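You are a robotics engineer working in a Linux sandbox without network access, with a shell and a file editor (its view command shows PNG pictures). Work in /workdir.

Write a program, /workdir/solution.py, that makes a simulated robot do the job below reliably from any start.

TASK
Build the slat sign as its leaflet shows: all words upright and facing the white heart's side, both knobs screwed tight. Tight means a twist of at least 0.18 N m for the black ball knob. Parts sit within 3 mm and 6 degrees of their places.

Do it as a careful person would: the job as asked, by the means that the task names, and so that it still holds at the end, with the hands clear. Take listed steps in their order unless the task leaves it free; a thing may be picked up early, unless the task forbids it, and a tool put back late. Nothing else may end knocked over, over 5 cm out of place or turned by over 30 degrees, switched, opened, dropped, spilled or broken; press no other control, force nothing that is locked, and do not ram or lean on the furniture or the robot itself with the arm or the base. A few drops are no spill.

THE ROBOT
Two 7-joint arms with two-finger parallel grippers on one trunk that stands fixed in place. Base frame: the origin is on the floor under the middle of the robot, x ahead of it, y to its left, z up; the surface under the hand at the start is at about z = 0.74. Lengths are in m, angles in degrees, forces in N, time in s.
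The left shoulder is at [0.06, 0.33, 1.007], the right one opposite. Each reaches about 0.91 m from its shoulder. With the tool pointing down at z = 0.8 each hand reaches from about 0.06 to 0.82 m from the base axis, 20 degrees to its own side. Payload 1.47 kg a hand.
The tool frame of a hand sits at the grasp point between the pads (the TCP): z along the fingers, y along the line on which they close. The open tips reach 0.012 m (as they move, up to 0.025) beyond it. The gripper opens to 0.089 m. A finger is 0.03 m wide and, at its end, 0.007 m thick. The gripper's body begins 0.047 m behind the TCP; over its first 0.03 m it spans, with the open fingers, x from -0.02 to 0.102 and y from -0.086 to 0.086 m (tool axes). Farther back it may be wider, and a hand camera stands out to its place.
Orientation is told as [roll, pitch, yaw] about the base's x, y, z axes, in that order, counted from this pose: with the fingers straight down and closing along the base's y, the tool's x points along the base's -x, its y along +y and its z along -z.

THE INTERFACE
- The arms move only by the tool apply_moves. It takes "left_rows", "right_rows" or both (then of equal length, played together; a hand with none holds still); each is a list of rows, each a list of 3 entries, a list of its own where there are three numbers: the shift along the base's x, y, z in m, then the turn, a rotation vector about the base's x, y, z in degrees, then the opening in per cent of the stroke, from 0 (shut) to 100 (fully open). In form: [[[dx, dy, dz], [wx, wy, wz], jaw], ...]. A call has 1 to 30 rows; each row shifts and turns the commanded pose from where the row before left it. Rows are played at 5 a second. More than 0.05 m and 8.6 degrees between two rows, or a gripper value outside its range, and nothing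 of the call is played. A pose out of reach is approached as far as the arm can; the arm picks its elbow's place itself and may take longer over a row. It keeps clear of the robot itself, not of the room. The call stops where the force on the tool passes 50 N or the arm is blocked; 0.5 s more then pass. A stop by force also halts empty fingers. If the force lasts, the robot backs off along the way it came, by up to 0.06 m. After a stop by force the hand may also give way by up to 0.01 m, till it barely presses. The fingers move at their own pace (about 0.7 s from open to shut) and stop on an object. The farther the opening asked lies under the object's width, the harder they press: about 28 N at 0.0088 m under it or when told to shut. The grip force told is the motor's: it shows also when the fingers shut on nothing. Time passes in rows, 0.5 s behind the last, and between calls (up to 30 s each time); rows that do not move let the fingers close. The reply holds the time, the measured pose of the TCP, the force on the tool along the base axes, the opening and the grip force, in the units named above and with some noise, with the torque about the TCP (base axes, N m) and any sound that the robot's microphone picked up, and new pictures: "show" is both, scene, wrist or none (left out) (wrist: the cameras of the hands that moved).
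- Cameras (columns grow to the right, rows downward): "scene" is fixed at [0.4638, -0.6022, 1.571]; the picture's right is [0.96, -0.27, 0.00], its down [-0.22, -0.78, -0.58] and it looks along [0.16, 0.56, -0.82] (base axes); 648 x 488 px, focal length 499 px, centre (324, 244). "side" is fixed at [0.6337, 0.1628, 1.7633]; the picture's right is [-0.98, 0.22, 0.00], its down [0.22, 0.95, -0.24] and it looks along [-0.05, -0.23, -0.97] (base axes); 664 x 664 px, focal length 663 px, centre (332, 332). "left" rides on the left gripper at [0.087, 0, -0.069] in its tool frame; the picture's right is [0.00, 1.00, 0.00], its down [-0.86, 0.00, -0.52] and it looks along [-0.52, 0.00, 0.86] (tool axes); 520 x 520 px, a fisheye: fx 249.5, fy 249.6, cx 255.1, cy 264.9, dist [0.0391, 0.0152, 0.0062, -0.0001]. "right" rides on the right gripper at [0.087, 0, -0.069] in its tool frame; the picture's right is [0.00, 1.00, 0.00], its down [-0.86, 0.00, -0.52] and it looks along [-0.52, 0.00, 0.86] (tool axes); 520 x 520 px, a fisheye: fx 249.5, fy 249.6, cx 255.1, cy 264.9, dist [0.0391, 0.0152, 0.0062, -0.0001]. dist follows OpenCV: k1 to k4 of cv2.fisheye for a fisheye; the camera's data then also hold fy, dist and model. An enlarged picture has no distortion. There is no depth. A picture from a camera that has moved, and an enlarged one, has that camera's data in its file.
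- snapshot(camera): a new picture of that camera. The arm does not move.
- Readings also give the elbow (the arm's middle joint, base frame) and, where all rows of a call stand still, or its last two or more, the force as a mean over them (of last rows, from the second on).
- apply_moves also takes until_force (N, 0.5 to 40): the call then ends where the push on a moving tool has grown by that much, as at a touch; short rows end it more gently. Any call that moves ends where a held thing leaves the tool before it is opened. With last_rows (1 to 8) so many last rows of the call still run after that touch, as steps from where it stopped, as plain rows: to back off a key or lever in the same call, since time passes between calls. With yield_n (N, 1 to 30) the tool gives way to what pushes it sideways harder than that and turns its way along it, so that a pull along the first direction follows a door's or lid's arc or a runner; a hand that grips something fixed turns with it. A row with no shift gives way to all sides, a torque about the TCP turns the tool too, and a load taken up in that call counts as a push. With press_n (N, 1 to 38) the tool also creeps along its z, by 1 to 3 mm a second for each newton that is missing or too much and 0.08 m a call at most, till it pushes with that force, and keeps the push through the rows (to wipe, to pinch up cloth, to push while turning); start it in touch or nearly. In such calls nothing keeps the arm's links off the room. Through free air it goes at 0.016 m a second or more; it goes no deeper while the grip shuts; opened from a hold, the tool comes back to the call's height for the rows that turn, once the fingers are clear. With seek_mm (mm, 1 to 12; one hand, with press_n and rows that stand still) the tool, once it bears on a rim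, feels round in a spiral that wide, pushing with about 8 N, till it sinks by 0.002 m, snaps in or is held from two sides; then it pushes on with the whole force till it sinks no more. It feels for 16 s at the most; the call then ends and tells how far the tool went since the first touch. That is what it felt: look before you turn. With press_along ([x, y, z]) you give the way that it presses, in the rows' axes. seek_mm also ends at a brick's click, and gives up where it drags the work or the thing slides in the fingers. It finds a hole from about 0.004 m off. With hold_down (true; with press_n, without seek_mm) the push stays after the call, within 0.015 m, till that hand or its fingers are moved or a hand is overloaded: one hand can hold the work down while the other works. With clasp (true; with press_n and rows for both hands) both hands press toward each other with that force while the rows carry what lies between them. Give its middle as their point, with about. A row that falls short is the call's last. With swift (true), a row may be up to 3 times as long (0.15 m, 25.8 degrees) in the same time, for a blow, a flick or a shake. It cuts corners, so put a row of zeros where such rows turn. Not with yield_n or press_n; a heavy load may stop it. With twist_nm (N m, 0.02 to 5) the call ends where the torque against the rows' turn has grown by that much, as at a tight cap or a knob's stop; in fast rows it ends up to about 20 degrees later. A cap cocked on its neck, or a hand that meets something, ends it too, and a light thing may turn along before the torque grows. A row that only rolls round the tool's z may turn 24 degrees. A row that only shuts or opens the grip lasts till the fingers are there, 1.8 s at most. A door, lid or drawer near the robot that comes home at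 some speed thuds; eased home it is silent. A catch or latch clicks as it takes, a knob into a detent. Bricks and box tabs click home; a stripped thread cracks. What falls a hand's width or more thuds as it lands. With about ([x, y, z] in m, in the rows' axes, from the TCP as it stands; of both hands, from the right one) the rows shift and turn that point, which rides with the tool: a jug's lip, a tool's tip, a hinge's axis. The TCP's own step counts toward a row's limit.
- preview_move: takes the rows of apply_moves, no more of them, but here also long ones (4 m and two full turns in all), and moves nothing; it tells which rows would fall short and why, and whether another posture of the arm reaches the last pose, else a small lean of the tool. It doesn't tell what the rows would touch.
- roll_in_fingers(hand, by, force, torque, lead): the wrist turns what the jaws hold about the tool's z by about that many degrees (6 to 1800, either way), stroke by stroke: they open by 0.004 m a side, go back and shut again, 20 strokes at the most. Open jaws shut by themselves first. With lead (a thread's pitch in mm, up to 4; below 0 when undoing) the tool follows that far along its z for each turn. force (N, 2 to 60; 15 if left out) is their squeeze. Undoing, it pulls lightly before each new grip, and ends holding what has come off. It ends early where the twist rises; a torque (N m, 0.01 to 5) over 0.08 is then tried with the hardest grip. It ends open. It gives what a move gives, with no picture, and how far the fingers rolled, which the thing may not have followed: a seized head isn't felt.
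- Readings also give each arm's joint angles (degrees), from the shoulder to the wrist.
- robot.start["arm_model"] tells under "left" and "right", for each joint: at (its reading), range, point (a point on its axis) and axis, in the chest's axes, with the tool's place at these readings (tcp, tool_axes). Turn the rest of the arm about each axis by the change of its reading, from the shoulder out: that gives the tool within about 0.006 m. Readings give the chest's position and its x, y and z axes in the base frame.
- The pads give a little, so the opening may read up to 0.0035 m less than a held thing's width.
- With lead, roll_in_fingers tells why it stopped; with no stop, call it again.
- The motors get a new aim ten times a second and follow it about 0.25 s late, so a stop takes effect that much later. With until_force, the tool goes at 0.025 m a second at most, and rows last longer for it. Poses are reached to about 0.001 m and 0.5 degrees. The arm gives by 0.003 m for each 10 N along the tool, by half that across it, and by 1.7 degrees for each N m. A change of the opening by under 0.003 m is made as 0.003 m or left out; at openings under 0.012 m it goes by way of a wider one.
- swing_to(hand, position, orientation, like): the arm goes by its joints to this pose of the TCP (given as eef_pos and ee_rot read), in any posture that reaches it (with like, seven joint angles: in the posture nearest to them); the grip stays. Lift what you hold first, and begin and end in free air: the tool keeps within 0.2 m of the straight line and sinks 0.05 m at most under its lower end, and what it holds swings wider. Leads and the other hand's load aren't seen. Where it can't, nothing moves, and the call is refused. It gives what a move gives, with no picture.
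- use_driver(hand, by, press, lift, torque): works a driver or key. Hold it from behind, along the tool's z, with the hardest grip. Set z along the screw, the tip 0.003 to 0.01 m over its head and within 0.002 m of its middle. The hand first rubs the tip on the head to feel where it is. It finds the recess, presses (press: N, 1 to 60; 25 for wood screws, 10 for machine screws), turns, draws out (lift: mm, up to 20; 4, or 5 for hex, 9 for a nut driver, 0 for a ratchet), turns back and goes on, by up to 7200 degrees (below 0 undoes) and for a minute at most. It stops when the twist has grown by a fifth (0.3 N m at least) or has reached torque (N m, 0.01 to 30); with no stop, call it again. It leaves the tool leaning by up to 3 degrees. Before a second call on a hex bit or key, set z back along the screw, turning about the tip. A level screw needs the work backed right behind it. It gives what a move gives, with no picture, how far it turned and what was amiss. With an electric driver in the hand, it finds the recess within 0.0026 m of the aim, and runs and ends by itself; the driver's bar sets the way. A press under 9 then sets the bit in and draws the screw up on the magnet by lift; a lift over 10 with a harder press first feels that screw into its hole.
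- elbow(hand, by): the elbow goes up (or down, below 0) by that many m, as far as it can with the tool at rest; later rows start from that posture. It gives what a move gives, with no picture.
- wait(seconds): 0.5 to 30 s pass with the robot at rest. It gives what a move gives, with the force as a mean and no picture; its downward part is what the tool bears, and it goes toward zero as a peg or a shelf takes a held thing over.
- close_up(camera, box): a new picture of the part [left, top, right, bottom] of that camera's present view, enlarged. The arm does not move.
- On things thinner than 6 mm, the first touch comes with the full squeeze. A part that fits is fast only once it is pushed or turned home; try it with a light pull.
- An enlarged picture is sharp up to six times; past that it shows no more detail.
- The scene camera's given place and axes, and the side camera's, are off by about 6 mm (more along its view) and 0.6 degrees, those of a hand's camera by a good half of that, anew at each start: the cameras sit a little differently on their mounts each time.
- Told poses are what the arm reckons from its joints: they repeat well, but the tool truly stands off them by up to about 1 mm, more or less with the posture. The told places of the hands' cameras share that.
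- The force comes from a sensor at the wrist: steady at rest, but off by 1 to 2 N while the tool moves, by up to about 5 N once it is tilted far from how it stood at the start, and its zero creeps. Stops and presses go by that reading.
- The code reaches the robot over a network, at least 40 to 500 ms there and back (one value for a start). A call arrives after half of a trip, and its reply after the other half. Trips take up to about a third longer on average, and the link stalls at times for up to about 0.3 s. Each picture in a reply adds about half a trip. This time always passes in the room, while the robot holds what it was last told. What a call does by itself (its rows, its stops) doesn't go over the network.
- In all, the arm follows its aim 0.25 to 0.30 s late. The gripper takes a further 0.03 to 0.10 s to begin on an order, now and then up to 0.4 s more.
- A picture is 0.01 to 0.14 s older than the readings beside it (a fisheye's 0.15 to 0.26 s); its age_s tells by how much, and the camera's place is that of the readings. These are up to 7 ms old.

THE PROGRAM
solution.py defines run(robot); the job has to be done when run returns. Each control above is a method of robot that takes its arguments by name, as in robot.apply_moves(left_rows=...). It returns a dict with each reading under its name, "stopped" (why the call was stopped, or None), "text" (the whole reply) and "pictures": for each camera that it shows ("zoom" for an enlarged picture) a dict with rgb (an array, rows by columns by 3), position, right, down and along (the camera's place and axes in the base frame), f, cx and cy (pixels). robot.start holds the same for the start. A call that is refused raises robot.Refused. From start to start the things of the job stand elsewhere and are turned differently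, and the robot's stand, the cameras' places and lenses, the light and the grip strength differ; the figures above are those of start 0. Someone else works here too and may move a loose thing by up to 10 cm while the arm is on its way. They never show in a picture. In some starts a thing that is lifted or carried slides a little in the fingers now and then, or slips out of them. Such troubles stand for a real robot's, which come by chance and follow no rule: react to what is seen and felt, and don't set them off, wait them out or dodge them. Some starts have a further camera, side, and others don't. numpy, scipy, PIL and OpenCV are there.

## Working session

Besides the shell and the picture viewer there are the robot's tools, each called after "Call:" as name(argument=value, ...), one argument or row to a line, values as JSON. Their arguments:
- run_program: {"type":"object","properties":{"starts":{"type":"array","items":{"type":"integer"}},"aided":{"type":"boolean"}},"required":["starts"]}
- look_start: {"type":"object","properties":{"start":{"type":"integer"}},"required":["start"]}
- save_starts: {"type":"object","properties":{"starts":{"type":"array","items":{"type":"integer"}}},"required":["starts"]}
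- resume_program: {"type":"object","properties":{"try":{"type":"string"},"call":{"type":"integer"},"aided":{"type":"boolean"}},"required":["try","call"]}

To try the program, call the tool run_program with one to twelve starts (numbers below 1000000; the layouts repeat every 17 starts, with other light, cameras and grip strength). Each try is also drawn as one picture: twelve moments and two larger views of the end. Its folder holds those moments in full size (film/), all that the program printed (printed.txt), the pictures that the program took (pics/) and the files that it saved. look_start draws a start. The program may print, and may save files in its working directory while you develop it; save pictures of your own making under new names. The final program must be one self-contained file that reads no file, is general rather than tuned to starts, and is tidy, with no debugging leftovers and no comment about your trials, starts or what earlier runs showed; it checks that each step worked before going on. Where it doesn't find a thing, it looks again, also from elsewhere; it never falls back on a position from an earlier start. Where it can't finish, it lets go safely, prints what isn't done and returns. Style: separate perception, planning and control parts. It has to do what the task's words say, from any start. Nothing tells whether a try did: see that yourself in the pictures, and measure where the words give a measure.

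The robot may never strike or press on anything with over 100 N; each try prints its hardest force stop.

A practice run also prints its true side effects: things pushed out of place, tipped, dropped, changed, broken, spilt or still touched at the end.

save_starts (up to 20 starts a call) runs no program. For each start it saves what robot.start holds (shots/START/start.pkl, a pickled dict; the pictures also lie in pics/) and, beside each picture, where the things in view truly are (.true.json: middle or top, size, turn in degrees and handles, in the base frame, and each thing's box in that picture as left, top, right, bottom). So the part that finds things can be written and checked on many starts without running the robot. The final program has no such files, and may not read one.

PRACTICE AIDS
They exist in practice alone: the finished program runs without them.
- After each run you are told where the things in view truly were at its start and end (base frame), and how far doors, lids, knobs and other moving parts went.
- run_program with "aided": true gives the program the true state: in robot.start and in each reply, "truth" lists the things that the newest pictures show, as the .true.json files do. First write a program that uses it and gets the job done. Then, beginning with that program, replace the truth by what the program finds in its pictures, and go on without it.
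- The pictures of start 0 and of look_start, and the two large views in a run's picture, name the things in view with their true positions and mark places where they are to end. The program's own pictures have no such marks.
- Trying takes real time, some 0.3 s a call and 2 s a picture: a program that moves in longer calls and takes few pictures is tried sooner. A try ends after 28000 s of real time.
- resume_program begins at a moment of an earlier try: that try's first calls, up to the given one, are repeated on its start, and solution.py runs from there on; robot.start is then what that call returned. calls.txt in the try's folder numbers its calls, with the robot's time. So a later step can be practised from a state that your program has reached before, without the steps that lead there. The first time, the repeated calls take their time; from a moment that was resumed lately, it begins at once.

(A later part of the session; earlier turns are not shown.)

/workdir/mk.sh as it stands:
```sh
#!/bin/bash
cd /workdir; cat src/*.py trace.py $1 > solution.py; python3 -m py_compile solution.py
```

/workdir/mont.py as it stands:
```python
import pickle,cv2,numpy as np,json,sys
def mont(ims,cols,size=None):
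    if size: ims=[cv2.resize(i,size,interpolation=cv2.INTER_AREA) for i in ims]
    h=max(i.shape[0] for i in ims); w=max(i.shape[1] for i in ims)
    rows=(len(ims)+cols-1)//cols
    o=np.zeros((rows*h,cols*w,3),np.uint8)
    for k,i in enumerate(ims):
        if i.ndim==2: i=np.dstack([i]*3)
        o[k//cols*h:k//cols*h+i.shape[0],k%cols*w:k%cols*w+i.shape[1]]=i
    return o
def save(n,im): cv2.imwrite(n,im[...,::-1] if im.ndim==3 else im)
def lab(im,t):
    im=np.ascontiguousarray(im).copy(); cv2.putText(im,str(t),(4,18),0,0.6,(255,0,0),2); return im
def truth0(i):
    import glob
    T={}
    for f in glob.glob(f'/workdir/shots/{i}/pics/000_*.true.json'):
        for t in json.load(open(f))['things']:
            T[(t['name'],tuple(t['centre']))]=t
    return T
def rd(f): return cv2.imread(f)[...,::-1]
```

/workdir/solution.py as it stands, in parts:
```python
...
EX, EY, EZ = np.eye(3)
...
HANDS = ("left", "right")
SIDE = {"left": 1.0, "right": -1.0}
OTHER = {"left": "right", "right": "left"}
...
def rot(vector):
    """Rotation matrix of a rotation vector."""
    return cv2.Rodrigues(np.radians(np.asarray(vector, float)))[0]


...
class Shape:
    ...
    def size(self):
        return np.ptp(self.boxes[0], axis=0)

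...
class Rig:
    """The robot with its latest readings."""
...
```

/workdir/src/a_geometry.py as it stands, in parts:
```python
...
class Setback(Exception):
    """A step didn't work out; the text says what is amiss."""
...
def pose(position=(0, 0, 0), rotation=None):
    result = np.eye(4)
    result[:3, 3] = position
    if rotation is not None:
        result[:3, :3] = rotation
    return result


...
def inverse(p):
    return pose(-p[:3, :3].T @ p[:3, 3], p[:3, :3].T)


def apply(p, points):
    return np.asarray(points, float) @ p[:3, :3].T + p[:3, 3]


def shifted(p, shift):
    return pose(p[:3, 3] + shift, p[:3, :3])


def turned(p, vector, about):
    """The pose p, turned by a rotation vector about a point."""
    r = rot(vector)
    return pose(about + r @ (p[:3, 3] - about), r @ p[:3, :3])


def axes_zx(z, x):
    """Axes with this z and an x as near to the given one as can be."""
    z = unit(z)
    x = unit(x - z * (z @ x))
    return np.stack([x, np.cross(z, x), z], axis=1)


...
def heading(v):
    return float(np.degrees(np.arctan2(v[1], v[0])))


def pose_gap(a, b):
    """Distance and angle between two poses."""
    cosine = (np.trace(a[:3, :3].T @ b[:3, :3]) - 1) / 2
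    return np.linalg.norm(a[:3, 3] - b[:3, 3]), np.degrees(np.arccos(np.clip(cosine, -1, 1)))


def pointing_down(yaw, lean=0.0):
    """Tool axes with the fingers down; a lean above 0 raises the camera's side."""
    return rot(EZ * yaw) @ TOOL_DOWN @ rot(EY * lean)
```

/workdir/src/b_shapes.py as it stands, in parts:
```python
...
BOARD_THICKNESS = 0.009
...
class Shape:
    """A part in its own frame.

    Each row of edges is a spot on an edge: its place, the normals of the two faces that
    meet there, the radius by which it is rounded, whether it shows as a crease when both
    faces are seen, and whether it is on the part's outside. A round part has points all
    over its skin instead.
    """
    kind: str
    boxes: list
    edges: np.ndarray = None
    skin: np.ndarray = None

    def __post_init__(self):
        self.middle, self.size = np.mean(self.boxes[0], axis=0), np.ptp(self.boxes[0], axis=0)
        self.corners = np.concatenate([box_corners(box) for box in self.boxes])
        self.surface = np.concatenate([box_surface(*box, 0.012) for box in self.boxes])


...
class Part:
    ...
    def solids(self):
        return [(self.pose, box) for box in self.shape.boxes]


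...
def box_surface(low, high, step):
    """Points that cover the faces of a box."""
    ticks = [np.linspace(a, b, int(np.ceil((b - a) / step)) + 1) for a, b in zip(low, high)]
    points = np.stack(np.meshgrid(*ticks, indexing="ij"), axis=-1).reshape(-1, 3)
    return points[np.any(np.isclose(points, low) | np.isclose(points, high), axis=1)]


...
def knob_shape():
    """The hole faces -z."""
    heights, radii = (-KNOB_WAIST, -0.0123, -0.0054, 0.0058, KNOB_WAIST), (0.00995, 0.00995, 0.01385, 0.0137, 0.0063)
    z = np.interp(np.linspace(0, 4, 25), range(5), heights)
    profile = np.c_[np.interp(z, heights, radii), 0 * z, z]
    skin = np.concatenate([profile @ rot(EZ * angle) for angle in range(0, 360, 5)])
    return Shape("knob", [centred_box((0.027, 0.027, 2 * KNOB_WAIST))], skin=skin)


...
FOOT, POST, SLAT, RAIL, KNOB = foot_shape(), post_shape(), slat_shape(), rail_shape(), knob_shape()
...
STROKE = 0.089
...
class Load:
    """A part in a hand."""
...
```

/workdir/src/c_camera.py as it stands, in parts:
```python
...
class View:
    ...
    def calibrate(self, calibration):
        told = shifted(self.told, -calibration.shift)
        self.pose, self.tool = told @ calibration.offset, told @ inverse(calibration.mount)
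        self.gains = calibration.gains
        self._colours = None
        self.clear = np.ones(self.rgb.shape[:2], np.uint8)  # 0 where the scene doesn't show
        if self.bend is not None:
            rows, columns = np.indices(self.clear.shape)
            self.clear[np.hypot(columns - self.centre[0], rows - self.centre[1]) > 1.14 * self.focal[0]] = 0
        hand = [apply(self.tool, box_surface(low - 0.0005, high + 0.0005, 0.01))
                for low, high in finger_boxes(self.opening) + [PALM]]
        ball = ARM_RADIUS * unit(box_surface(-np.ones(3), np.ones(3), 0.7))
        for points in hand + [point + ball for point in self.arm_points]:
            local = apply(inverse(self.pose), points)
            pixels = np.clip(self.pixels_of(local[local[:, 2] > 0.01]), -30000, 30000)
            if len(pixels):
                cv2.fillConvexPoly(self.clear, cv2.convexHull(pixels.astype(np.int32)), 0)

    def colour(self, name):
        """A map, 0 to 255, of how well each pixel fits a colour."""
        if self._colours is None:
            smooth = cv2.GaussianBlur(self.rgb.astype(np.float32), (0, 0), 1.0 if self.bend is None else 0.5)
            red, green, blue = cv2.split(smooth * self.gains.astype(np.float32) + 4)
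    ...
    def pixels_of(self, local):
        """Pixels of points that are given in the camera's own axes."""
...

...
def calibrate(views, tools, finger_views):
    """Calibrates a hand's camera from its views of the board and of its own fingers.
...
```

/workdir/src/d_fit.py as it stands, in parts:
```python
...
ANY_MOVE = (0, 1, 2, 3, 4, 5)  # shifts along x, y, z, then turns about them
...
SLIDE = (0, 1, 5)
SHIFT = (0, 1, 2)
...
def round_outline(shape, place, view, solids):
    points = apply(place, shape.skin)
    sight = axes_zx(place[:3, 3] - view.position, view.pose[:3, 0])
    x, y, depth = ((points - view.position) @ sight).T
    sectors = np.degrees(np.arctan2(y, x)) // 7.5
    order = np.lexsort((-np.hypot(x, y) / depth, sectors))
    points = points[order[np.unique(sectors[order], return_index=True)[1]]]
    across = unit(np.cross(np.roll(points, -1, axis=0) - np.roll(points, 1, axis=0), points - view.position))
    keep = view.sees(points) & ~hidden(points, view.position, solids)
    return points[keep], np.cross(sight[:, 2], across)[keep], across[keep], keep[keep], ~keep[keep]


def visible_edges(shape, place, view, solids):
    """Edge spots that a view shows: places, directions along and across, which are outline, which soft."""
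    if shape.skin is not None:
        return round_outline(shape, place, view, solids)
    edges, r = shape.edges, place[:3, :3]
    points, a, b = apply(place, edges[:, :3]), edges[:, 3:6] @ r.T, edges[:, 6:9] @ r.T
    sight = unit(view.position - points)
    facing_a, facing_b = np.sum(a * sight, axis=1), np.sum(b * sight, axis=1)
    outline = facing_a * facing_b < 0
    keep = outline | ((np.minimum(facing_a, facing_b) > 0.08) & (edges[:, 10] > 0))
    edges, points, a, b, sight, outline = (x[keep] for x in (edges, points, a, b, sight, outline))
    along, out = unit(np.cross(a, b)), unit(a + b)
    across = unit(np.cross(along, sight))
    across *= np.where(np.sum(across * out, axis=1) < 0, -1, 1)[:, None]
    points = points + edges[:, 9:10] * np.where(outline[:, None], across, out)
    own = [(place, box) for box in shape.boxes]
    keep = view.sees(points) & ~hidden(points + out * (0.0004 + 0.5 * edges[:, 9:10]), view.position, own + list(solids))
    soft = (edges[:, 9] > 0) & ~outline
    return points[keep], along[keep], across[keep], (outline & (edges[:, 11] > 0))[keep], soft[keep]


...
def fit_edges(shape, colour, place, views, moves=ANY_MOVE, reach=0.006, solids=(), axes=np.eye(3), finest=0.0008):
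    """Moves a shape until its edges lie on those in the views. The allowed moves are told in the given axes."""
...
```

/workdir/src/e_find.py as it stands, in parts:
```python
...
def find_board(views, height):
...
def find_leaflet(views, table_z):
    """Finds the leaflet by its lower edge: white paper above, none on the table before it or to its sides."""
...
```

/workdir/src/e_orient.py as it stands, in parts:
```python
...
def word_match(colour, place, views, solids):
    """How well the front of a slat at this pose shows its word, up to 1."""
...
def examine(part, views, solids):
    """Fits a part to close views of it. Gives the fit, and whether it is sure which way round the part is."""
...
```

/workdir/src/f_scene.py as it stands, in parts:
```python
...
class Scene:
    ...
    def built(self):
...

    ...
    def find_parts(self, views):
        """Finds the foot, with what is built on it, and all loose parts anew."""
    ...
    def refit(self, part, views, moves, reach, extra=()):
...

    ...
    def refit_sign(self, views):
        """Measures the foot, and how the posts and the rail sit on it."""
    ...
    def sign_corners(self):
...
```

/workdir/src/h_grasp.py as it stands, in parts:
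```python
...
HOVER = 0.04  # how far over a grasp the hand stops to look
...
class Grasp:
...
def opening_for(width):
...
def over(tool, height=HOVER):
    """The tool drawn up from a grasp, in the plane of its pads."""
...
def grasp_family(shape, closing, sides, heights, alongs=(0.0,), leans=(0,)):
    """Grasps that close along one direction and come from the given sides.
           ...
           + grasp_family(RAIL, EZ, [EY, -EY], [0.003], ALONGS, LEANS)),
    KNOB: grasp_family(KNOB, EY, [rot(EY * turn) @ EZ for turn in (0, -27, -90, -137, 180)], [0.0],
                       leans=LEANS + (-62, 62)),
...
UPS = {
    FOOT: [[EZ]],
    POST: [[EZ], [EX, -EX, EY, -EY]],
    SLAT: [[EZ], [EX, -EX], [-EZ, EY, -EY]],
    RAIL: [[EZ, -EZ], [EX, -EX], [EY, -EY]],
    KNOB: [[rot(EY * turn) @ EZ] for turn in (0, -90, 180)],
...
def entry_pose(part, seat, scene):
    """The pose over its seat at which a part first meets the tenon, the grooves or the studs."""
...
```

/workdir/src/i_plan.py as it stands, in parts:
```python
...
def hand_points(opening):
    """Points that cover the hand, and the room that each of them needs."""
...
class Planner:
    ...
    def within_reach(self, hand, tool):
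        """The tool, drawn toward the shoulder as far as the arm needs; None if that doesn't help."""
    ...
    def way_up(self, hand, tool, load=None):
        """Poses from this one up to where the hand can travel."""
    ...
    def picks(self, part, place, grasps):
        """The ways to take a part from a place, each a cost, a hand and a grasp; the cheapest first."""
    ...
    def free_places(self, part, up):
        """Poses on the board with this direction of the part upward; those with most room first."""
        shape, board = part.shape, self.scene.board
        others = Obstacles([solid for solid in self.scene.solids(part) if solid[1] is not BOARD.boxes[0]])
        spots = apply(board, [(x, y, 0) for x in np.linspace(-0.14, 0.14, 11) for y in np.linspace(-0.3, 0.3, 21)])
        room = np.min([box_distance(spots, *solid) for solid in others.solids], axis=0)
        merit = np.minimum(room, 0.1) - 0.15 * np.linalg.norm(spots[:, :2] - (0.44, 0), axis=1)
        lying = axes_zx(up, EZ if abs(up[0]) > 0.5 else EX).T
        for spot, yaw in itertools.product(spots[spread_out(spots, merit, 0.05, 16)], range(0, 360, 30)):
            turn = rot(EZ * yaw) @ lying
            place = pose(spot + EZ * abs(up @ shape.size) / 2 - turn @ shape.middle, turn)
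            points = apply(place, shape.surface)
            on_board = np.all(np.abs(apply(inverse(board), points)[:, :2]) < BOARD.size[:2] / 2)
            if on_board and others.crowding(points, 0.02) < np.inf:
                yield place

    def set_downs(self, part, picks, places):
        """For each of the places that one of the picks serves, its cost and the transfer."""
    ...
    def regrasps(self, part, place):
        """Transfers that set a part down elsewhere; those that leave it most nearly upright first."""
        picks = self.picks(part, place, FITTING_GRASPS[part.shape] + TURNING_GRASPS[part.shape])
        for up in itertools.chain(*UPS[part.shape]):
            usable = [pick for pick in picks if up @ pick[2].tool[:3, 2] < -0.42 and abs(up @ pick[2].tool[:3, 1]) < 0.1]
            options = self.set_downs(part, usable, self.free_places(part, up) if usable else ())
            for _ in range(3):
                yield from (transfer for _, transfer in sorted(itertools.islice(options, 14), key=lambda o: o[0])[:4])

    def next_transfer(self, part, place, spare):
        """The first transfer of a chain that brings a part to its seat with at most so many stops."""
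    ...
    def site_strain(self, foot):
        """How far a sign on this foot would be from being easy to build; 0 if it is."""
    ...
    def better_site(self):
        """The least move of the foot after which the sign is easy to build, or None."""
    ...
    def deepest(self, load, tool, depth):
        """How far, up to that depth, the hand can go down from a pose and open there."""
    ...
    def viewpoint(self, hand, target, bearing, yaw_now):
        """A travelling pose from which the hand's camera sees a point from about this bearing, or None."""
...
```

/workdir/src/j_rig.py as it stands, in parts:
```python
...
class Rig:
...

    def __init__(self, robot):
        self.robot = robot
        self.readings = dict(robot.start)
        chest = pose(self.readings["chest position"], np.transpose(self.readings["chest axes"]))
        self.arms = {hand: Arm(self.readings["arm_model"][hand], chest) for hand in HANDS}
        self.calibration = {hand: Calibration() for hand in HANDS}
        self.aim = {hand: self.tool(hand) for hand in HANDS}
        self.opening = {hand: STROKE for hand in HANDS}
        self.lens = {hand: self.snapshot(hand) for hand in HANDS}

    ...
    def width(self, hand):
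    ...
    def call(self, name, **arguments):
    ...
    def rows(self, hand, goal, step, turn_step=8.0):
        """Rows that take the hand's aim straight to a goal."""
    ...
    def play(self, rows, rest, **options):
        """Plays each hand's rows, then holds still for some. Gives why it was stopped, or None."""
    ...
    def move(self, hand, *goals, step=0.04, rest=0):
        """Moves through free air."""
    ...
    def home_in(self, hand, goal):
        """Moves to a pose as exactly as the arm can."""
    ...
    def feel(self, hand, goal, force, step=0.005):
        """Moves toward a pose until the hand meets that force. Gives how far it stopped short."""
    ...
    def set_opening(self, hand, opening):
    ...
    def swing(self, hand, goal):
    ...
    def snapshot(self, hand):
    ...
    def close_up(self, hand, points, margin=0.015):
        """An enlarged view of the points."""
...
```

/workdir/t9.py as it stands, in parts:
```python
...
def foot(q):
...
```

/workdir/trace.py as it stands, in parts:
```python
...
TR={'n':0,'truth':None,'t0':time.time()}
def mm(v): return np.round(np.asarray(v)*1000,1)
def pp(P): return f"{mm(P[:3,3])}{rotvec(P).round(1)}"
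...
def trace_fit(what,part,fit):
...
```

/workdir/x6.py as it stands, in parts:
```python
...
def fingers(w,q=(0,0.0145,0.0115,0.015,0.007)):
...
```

```bash
cd /workdir && python3 - <<'E'
s=open('src/h_grasp.py').read()
i=s.index('    KNOB: grasp_family(KNOB, EY, [rot'); j=s.index('}',i)
s=s[:i]+'''    KNOB: grasp_family(KNOB, EY, [rot(EY * turn) @ EZ for turn in range(0, 360, 15)], [0.0, 0.002, 0.004]),
'''+s[j:]
open('src/h_grasp.py','w').write(s)
E
cat > src/k_skills.py <<'E'
# ======================================================================================
# Control: looking, picking and setting down
# ======================================================================================

# Where the left hand looks from in a survey: x, y and yaw. The right one mirrors them.
STATIONS = [(0.42, 0.38, 25), (0.42, 0.38, 110), (0.42, 0.38, 195), (0.42, 0.38, 280), (0.6, 0.36, 180),
            (0.58, 0.1, 180), (0.4, 0.1, 265), (0.4, 0.1, 180), (0.4, 0.1, 95), (0.4, 0.1, 10)]


class Hands:
    """Moves over the table, one hand at a time, and keeps the scene up to date."""

    def __init__(self, rig, scene, planner):
        self.rig, self.scene, self.planner = rig, scene, planner
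        self.load = None
        self.surveys = 0

    def rise(self, hand):
        load = self.load if self.load and self.load.hand == hand else None
        way = self.planner.way_up(hand, self.rig.aim[hand], load)
        if pose_gap(way[0], way[-1])[0] > 0.01:
            self.rig.move(hand, *way, step=0.03 if load else 0.045)

    def park(self, hand):
        if pose_gap(self.rig.tool(hand), PARK[hand])[0] > 0.01:
            self.rise(hand)
            self.rig.swing(hand, PARK[hand])

    def go(self, hand, tool):
        """Travels over everything to a pose, and comes to rest there."""
        self.park(OTHER[hand])
        self.rise(hand)
        way = self.planner.way_up(hand, tool, self.load)
        self.rig.swing(hand, way[-1])
        self.rig.move(hand, *way[::-1], step=0.03, rest=SETTLE)
        self.check_grip()

    def survey(self):
        """Looks over the whole table with both hands, each time from slightly other places."""
        rig, scene = self.rig, self.scene
        ahead, twist = ((0, 0), (0.04, 15), (-0.04, -15))[self.surveys % 3]
        self.surveys += 1
        views, tools, finger_views = ({hand: [] for hand in HANDS} for _ in range(3))
        for number, stations in enumerate(zip(STATIONS, STATIONS[::-1])):
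            goals = {hand: pose((x + ahead, SIDE[hand] * y, CRUISE + 0.055), pointing_down(SIDE[hand] * (yaw + twist)))
                     for hand, (x, y, yaw) in zip(HANDS, stations)}
            for hand in HANDS if number == 0 else ():
                self.rise(hand)
                rig.swing(hand, goals[hand])
                rig.opening[hand] = STROKE
            rig.play({hand: rig.rows(hand, goals[hand], 0.045) for hand in HANDS}, SETTLE)
            for hand, station in zip(HANDS, stations):
                views[hand].append(rig.snapshot(hand))
                tools[hand].append(rig.tool(hand))
                if station is STATIONS[-1] and scene.board is None:
                    finger_views[hand] = [rig.close_up(hand, apply(rig.tool(hand), [(0, y, 0)]), 0.028) for y in (-0.047, 0.047)]
        both = views["left"] + views["right"]
        if scene.board is None:
            heights = {}
            for hand in HANDS:
                rig.calibration[hand], heights[hand] = calibrate(views[hand], tools[hand], finger_views[hand])
            board_z = np.mean(list(heights.values()))
            scene.leaflet, scene.board = find_leaflet(both, board_z - BOARD_THICKNESS), find_board(both, board_z)
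        scene.find_parts(both)

    def look_at(self, points, bearings):
        """Close views of the points from each bearing, by the hand that is best placed."""
        target = (points.min(axis=0) + points.max(axis=0)) / 2
        hand = min(HANDS, key=lambda name: np.linalg.norm(target - self.rig.arms[name].shoulder)
                   + 0.3 * np.linalg.norm(target - self.rig.tool(name)[:3, 3]))
        views = []
        for bearing in bearings:
            tool = self.planner.viewpoint(hand, target, bearing, heading(-self.rig.tool(hand)[:3, 0]))
            if tool is not None:
                self.rig.opening[hand] = STROKE
                self.go(hand, tool)
                views.append(self.rig.close_up(hand, points))
        if not views:
            raise Setback(f"no hand can look at {target.round(2)}")
        return views

    def inspect(self, part):
        """Measures how a loose part lies."""
        if part.pose is None:
            raise Setback(f"the {part.name} isn't in sight")
        bearing = heading(part.pose[:3, :3] @ (0.4, 1, 0.6))
        turns = (0, 120, 240) if part.shape is KNOB else (0, 180)
        views = self.look_at(apply(part.pose, part.shape.corners), [bearing + turn for turn in turns])
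        fit, _ = examine(part, views, self.scene.solids(part))
        trace_fit("exam", part, fit)  #DEV
        if fit.quality < FOUND:
            raise Setback(f"the {part.name} isn't where it was")
        part.pose = fit.pose
        if part.shape is KNOB:
            part.pose = pose(part.middle, axes_zx(fit.pose[:3, 2], 0.001 * EX - EZ))

    def check_grip(self):
        if self.load and abs(self.rig.width(self.load.hand) - self.load.width) > 0.0045:
            raise Setback(f"the {self.load.part.name} isn't in the fingers as it should be")

    def pick(self, part, hand, grasp):
        rig = self.rig
        self.rise(hand)
        rig.opening[hand] = opening_for(grasp.width)
        self.go(hand, over(part.pose @ grasp.tool))
        view = rig.close_up(hand, apply(part.pose, part.shape.corners))
        fit = self.scene.refit(part, [view], SLIDE, 0.005)
        if fit.quality < FOUND:
            raise Setback(f"the {part.name} isn't where it was")
        part.pose, tool = fit.pose, fit.pose @ grasp.tool
        rig.move(hand, over(tool, HOVER - 0.005))
        short = rig.feel(hand, tool, force=6)
        if short > 0.004:
            raise Setback(f"the fingers met something on their way to the {part.name}")
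        rig.set_opening(hand, 0.0)
        if abs(rig.width(hand) - grasp.width) > 0.0045:
            rig.set_opening(hand, opening_for(max(grasp.width, rig.width(hand))))
            raise Setback(f"the fingers didn't get hold of the {part.name}")
        slid = apply(inverse(rig.tool(hand)), tool[:3, 3]) * (1, 0, 1)
        self.load = Load(hand, part, shifted(inverse(grasp.tool), slid), grasp.width)
        rig.move(hand, shifted(rig.aim[hand], EZ * 0.02), step=0.007)
        self.check_grip()

    def measure_load(self, also=np.zeros((0, 3))):
        """Measures how the load sits in the fingers. Gives the view, which shows those other points too."""
        load, part = self.load, self.load.part
        view = self.rig.close_up(load.hand, np.r_[apply(self.rig.tool(load.hand) @ load.pose, part.shape.corners), also])
        fits = [fit_edges(part.shape, part.colour, view.tool @ load.pose, [view], SHIFT if part.shape is KNOB else ANY_MOVE,
                          reach, finest=0.0005) for reach in (0.002, 0.01)]
        fit = max(fits, key=lambda f: f.evidence + 6 * (f is fits[0]))
        trace_fit("held", replace(part, pose=view.tool @ load.pose), fit); print("      in hand", pp(inverse(load.pose) @ inverse(view.tool) @ fit.pose), [f.evidence for f in fits])  #DEV
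        if fit.quality < FOUND:
            raise Setback(f"the {part.name} isn't in the fingers as it should be")
        load.pose = inverse(view.tool) @ fit.pose
        return view

    def let_go(self):
        load, rig = self.load, self.rig
        load.part.pose, self.load = rig.tool(load.hand) @ load.pose, None
        rig.set_opening(load.hand, opening_for(max(load.width, rig.width(load.hand))))
        rig.move(load.hand, over(rig.aim[load.hand]), step=0.01)
        self.rise(load.hand)

    def set_down(self, place, measure=True):
        load = self.load
        self.go(load.hand, shifted(place, EZ * 0.03) @ inverse(load.pose))
        if measure:
            self.measure_load()
            self.rig.home_in(load.hand, shifted(place, EZ * 0.006) @ inverse(load.pose))
        self.rig.feel(load.hand, shifted(place, -EZ * 0.008) @ inverse(load.pose), force=3, step=0.001)
        self.let_go()

    def free_hands(self):
        """Puts away what is held, and lifts both hands clear."""
        load = self.load
        if load and self.rig.width(load.hand) < 0.003:
            self.load = None
        elif load:
            grasp = Grasp(inverse(load.pose), load.width)
            ups = sorted(itertools.chain(*UPS[load.part.shape]), key=lambda up: up @ grasp.tool[:3, 2])
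            places = self.planner.free_places(load.part, ups[0])
            options = (transfer.place for _, transfer in self.planner.set_downs(load.part, [(0, load.hand, grasp)], places))
            load.width = self.rig.width(load.hand)
            self.set_down(next(options, load.part.pose), measure=False)
        for hand in HANDS:
            self.rise(hand)


E
cat > src/l_job.py <<'E'
# ======================================================================================
# Control: building the sign
# ======================================================================================

TIGHT = 0.25  # N m, safely over the twist that makes a knob tight
CAUGHT = {POST: 0.005, SLAT: 0.006, RAIL: 0.005, KNOB: 0.0022}  # a part that sinks so far has found its way in
# Where a part is tried around its aim: shifts along and across the sign, and of its ends against each other.
TAPS = 0.0007 * np.array([(0, 0, 0), (0, 1, 0), (0, -1, 0), (1, 0, 0), (-1, 0, 0), (0, 0, 1), (0, 0, -1),
                          (1, 1, 1), (-1, -1, 1), (1, -1, -1), (-1, 1, -1)])


class Builder(Hands):
    def measure_sign(self, tool):
        """Measures the sign with the loaded hand, from both sides of a pose."""
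        load, views, hiding = self.load, [], []
        top = self.planner.way_up(load.hand, tool, load)[-1]
        for side in (-1, 1):
            aside = shifted(top, (tool[:3, 1] * side * 0.08 + tool[:3, 0] * 0.03) * (1, 1, 0))
            aside = self.planner.within_reach(load.hand, aside)
            if aside is not None:
                self.go(load.hand, aside)
                views.append(self.rig.close_up(load.hand, self.scene.sign_corners(), 0.008))
                views[-1].cover(apply(views[-1].tool @ load.pose, load.part.shape.surface))
        self.scene.refit_sign(views)

    def take_aim(self, seat):
        """Brings the load over its seat. Gives its entry pose."""
        load, scene = self.load, self.scene
        self.measure_sign(entry_pose(load.part, seat, scene) @ inverse(load.pose))
        self.go(load.hand, shifted(entry_pose(load.part, seat, scene), EZ * 0.02) @ inverse(load.pose))
        self.measure_load()
        return entry_pose(load.part, seat, scene)

    def tap_in(self, entry, spread):
        """Lowers the load lightly at and around its entry pose, until it sinks in."""
        load, rig = self.load, self.rig
        shape, axes = load.part.shape, self.scene.foot.pose[:3, :3]
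        for along, across, skew in TAPS * spread:
            if skew and shape is KNOB and not along:
                continue
            aim = turned(shifted(entry, axes @ (along, across, 0)), EZ * np.degrees(2 * skew / shape.size[0]), entry[:3, 3])
            tool = aim @ inverse(load.pose)
            rig.home_in(load.hand, shifted(tool, EZ * 0.004))
            short = rig.feel(load.hand, shifted(tool, -EZ * (CAUGHT[shape] + 0.003)), force=3, step=0.001)
            print("   tap", mm([along, across, skew]), "sunk", mm(CAUGHT[shape] + 0.003 - short))  #DEV
            self.check_grip()
            if short < 0.003:
                return True
            rig.move(load.hand, shifted(rig.aim[load.hand], EZ * 0.004))
        return False

    def lower_home(self, seat):
        load, rig = self.load, self.rig
        tool = rig.aim[load.hand]
        depth = (tool @ load.pose)[2, 3] - (self.scene.foot.pose @ seat)[2, 3] + 0.004
        goal = shifted(tool, -EZ * self.planner.deepest(load, tool, depth))
        for force in (6, 12):
            if rig.feel(load.hand, goal, force, step=0.003) < 0.006:
                break

    def screw_tight(self):
        """Turns the held knob down its stud."""
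        load, rig = self.load, self.rig
        start = rig.tool(load.hand)
        self.load = None
        for _ in range(6):
            reply = rig.call("roll_in_fingers", hand=load.hand, by=720, force=20, torque=TIGHT, lead=1.0)
            rig.aim[load.hand], rig.opening[load.hand] = rig.tool(load.hand), rig.width(load.hand)
            if reply["stopped"]:
                break
            now = rig.tool(load.hand)
            rig.move(load.hand, pose(np.r_[start[:2, 3], now[2, 3]], axes_zx(start[:3, 2], now[:3, 0])))
        rig.move(load.hand, over(rig.aim[load.hand]), step=0.01)
        self.rise(load.hand)

    def check_seated(self, part, seat):
        scene = self.scene
        part.seat, part.pose = seat, scene.foot.pose @ seat
        front = heading(-scene.foot.pose[:3, 1])
        views = self.look_at(scene.sign_corners(), (front + 180, front))
        scene.refit_sign(views)
        fit = scene.refit(part, views, {KNOB: SHIFT, SLAT: (2,)}.get(part.shape, ANY_MOVE), 0.005)
        gap, angle = pose_gap(fit.pose, scene.foot.pose @ seat)
        print("   seated", part.name, mm(gap), round(angle, 1), part.shape is SLAT and round(word_match(part.colour, fit.pose, views, scene.solids(part)), 2))  #DEV
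        if fit.quality < FOUND or gap > 0.004 or angle > 8:
            part.seat = None
            raise Setback(f"the {part.name} doesn't sit in its place")

    def fit_in(self, seat):
        part = self.load.part
        if not any(self.tap_in(self.take_aim(seat), spread) for spread in (1, 2)):
            raise Setback(f"the {part.name} doesn't go in")
        if part.shape is KNOB:
            self.screw_tight()
        else:
            self.lower_home(seat)
            self.let_go()
        self.check_seated(part, seat)

    def build_in(self, part):
        """Takes a part to its seat, setting it down on the way as often as that needs."""
        for _ in range(5):
            self.inspect(part)
            transfer = next(filter(None, (self.planner.next_transfer(part, part.pose, spare) for spare in range(3))), None)
            if transfer is None:
                raise Setback(f"no hand can take the {part.name} to its place")
            self.pick(part, transfer.hand, transfer.grasp)
            if transfer.seat is not None:
                self.fit_in(transfer.seat)
                return
            self.set_down(transfer.place)
        raise Setback(f"the {part.name} doesn't stay upright")

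    def place_foot(self, foot):
        """Moves the foot if the hands can't work well where it lies."""
        self.inspect(foot)
        transfer = self.planner.better_site() if self.planner.site_strain(foot.pose) else None
        if transfer:
            self.pick(foot, transfer.hand, transfer.grasp)
            self.set_down(transfer.place)
            self.inspect(foot)

    def persist(self, step, part):
        for _ in range(4):
            try:
                print("==", part.name, "t", self.rig.readings["time"], "real", round(time.time() - TR["t0"]))  #DEV
                return step(part)
            except Setback as setback:
                print(f"{setback}; looking again")
                self.free_hands()
                self.survey()
        raise Setback(f"the {part.name} isn't in place")

    def build(self):
        scene = self.scene
        self.survey()
        self.persist(self.place_foot, scene.foot)
        for part in scene.posts + scene.slats + [scene.rail] + scene.knobs:
            self.persist(self.build_in, part)
        for hand in HANDS:
            self.park(hand)


def run(robot):
    sys.stdout = open("out.txt", "w", buffering=1)  #DEV
    builder = Builder.of(robot)
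    try:
        builder.build()
        print("The sign is built.")
    except Setback as setback:
        print(f"Not done: {setback}")
E
python3 - <<'E'
s=open('/workdir/src/l_job.py').read().replace('Builder.of(robot)','Builder(robot)').replace('load, views, hiding = self.load, [], []','load, views = self.load, []'); open('/workdir/src/l_job.py','w').write(s)
s=open('/workdir/src/k_skills.py').read().replace('''    def __init__(self, rig, scene, planner):
        self.rig, self.scene, self.planner = rig, scene, planner
''','''    def __init__(self, robot):
        self.rig, self.scene = Rig(robot), Scene()
        self.planner = Planner(self.scene, self.rig.arms)
'''); open('/workdir/src/k_skills.py','w').write(s)
s=open('/workdir/src/c_camera.py').read()
s=s.replace('''self.arm_points]:
            local = apply(inverse(self.pose), points)
            pixels = np.clip(self.pixels_of(local[local[:, 2] > 0.01]), -30000, 30000)
            if len(pixels):
                cv2.fillConvexPoly(self.clear, cv2.convexHull(pixels.astype(np.int32)), 0)
''','''self.arm_points]:
            self.cover(points)

    def cover(self, points):
        """Marks what the hull of these points hides."""
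        local = apply(inverse(self.pose), points)
        pixels = np.clip(self.pixels_of(local[local[:, 2] > 0.01]), -30000, 30000)
        if len(pixels):
            cv2.fillConvexPoly(self.clear, cv2.convexHull(pixels.astype(np.int32)), 0)
'''); open('/workdir/src/c_camera.py','w').write(s)
E
./mk.sh; export OMP_NUM_THREADS=1; timeout 550 python3 t23.py 5 > o0.txt 2>&1 & timeout 550 python3 t23.py 8 > o1.txt 2>&1; wait; cat o0.txt o1.txt
```

```text
== 5 strain 0 fip:r,0.0,0s sep:r,0.5,0s brs:l,0.0,0s grs:r,0.0,0s whs:l,0.1,0s bls:r,0.0,0s rar:l,0.0,0s fik:r,0.0,0s 
  NONE second knob 30

== 8 strain 0 fip:r,0.0,0s sep:r,0.0,0s brs:r,0.0,0s grs:r,0.0,0s whs:r,0.0,0s bls:l,0.0,0s rar:l,0.0,0s fik:r,0.0,0s 
  NONE second knob 34
```

```bash
cd /workdir && cat > t24.py <<'E'
from dev import *
FO=pickle.load(open('found.pkl','rb')); k=8
S=Scene(); S.board,S.leaflet,PP=FO[k]; S.foot.pose=PP[0]; part=S.knobs[1]
Pl=Planner(S,ARMS); P=next(Pl.free_places(part,UPS[KNOB][1][0])); print(P.round(4),S.board[2,3],PP[-1][2,3],FO[5][2][-1][2,3],FO[5][0][2,3])
for Q in (P,pose(PP[-1][:3,3],axes_zx(PP[-1][:3,2],-EZ))):
    pk=Pl.picks(part,Q,TURNING_GRASPS[KNOB]); print([(h[0],round(heading([-g.tool[2,2],g.tool[0,2]])),round(g.cost,1)) for c,h,g in pk if h=='right'])
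g=[g for g in TURNING_GRASPS[KNOB] if round(heading([-g.tool[2,2],g.tool[0,2]]))==45]
print([mm(apply(P@x.tool,hand_points(0.028)[0])[:,2].min()-S.board[2,3]) for x in g])
E
python3 t24.py | tail -24
```

```text
[[ 0.      0.      1.      0.5266]
 [ 0.      1.      0.     -0.0099]
 [-1.      0.      0.      0.7617]
 [ 0.      0.      0.      1.    ]] 0.7482147069426578 0.7546624999364892 0.7531703270343394 0.7484678071864483
[('r', 90, 0.0), ('r', 90, 0.2), ('r', 90, 0.4), ('r', 105, 0.2), ('r', 105, 0.0), ('r', 105, 0.4), ('r', 75, 0.2), ('r', 75, 0.0), ('r', 75, 0.4), ('r', 90, 0.0), ('r', 90, 0.2), ('r', 105, 0.2), ('r', 105, 0.0), ('r', 105, 0.4), ('r', 90, 0.4), ('r', 120, 0.4), ('r', 120, 0.2), ('r', 75, 0.2), ('r', 75, 0.0), ('r', 75, 0.4), ('r', 60, 0.4), ('r', 60, 0.2)]
[('r', 135, 0.0), ('r', 150, 0.0), ('r', 150, 0.0), ('r', 135, 0.2), ('r', 135, 0.0), ('r', 150, 0.2), ('r', 150, 0.2), ('r', 135, 0.2), ('r', 135, 0.4), ('r', 150, 0.4), ('r', 150, 0.4), ('r', 135, 0.4), ('r', 120, 0.0), ('r', 120, 0.2), ('r', 120, 0.4), ('r', 165, 0.0), ('r', 165, 0.2), ('r', 165, 0.4), ('r', 165, 0.0), ('r', 165, 0.2), ('r', 165, 0.4), ('r', 120, 0.2), ('r', 120, 0.0), ('r', 105, 0.0), ('r', 120, 0.4), ('r', 105, 0.2), ('r', 105, 0.4), ('r', 105, 0.0), ('r', 105, 0.2), ('r', 105, 0.4), ('r', -180, 0.2), ('r', -180, 0.4), ('r', 90, 0.4), ('r', -165, 0.4)]
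[-1.3, -2.9, 0.1, -1.5, 1.5, -0.1]
```

```bash
cd /workdir && python3 - <<'E'
s=open('src/h_grasp.py').read()
s=s.replace('for turn in range(0, 360, 15)], [0.0, 0.002, 0.004])','for turn in range(-220, 40, 10)], [0.0, 0.0015, 0.003])')
i=s.index('UPS = {'); j=s.index('}',i)
s=s[:i]+'''UPS = {
    FOOT: [EZ],
    POST: [EZ, EX, -EX, EY, -EY],
    SLAT: [EZ, EX, -EX, -EZ, EY, -EY],
    RAIL: [EZ, -EZ, EX, -EX, EY, -EY],
    KNOB: [EZ, rot(EY * -18) @ EZ, -EX],  # let go with a slight tilt, it rocks onto its base
'''+s[j:]
open('src/h_grasp.py','w').write(s)
s=open('src/b_shapes.py').read()
s=s.replace('''        self.surface = np.concatenate([box_surface(*box, 0.012) for box in self.boxes])
''','''        if self.surface is None:
            self.surface = np.concatenate([box_surface(*box, 0.012) for box in self.boxes])
''').replace('    skin: np.ndarray = None','    surface: np.ndarray = None  # points all over it').replace('skin=skin','surface=surface').replace('    skin = np','    surface = np')
s=s.replace('''A round part has points all
    over its skin instead.''','''A round part has no edges.''')
open('src/b_shapes.py','w').write(s)
s=open('src/d_fit.py').read().replace('apply(place, shape.skin)','apply(place, shape.surface)').replace('shape.skin is not None','shape.edges is None'); open('src/d_fit.py','w').write(s)
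s=open('src/i_plan.py').read().replace('itertools.chain(*UPS[part.shape])','UPS[part.shape]').replace('EZ * abs(up @ shape.size) / 2','EZ * np.max((shape.middle - shape.surface) @ up)'); open('src/i_plan.py','w').write(s)
s=open('src/k_skills.py').read().replace('''            ups = sorted(itertools.chain(*UPS[load.part.shape]), key=lambda up: up @ grasp.tool[:3, 2])
            places = self.planner.free_places(load.part, ups[0])''','''            places = self.planner.free_places(load.part, min(UPS[load.part.shape], key=lambda up: up @ grasp.tool[:3, 2]))'''); open('src/k_skills.py','w').write(s)
E
./mk.sh; export OMP_NUM_THREADS=1; timeout 550 python3 t23.py 5 15 > o0.txt 2>&1 & timeout 550 python3 t23.py 8 4 > o1.txt 2>&1; wait; cat o0.txt o1.txt
```

```text
== 5 strain 0 fip:r,0.0,0s sep:r,0.5,0s brs:l,0.0,0s grs:r,0.0,0s whs:l,0.1,0s bls:r,0.0,0s rar:l,0.0,0s fik:r,0.0,0s 
     second knob left leans 9 10 up [-1.  0.  0.] at [ 0.33 -0.02] g [-20.5   0.   -3.6] 4s 
     second knob right leans 20 52 up [-0.3  0.   1. ] at [ 0.33 -0.02] g [-19.5   0.    7.1] 2s sek:r,0.0,0s 
== 15 strain 0.025 move foot ('right', array([0.051, 0.   ])) 0 fip:r,0.0,0s sep:r,0.5,0s brs:l,0.1,0s grs:r,0.0,0s whs:r,0.0,0s bls:r,0.3,0s rar:r,0.0,0s 
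     first knob left leans 17 10 up [0. 0. 1.] at [ 0.41 -0.06] g [-3.6  0.  20.5] 1s fik:r,0.0,0s sek:r,0.0,0s 
== 8 strain 0 fip:r,0.0,0s sep:r,0.0,0s brs:r,0.0,0s grs:r,0.0,0s whs:r,0.0,0s bls:l,0.0,0s rar:l,0.0,0s fik:r,0.0,0s 
  NONE second knob 2

== 4 strain 0 fip:r,0.0,0s 
     second post right leans 35 55 up [0. 0. 1.] at [ 0.57 -0.23] g [  0.  -19.3  67.6] 2s sep:r,0.6,0s brs:l,0.0,0s grs:r,0.3,0s whs:l,0.3,0s bls:l,0.3,0s rar:r,0.0,0s fik:l,0.0,0s sek:r,0.0,0s 
```

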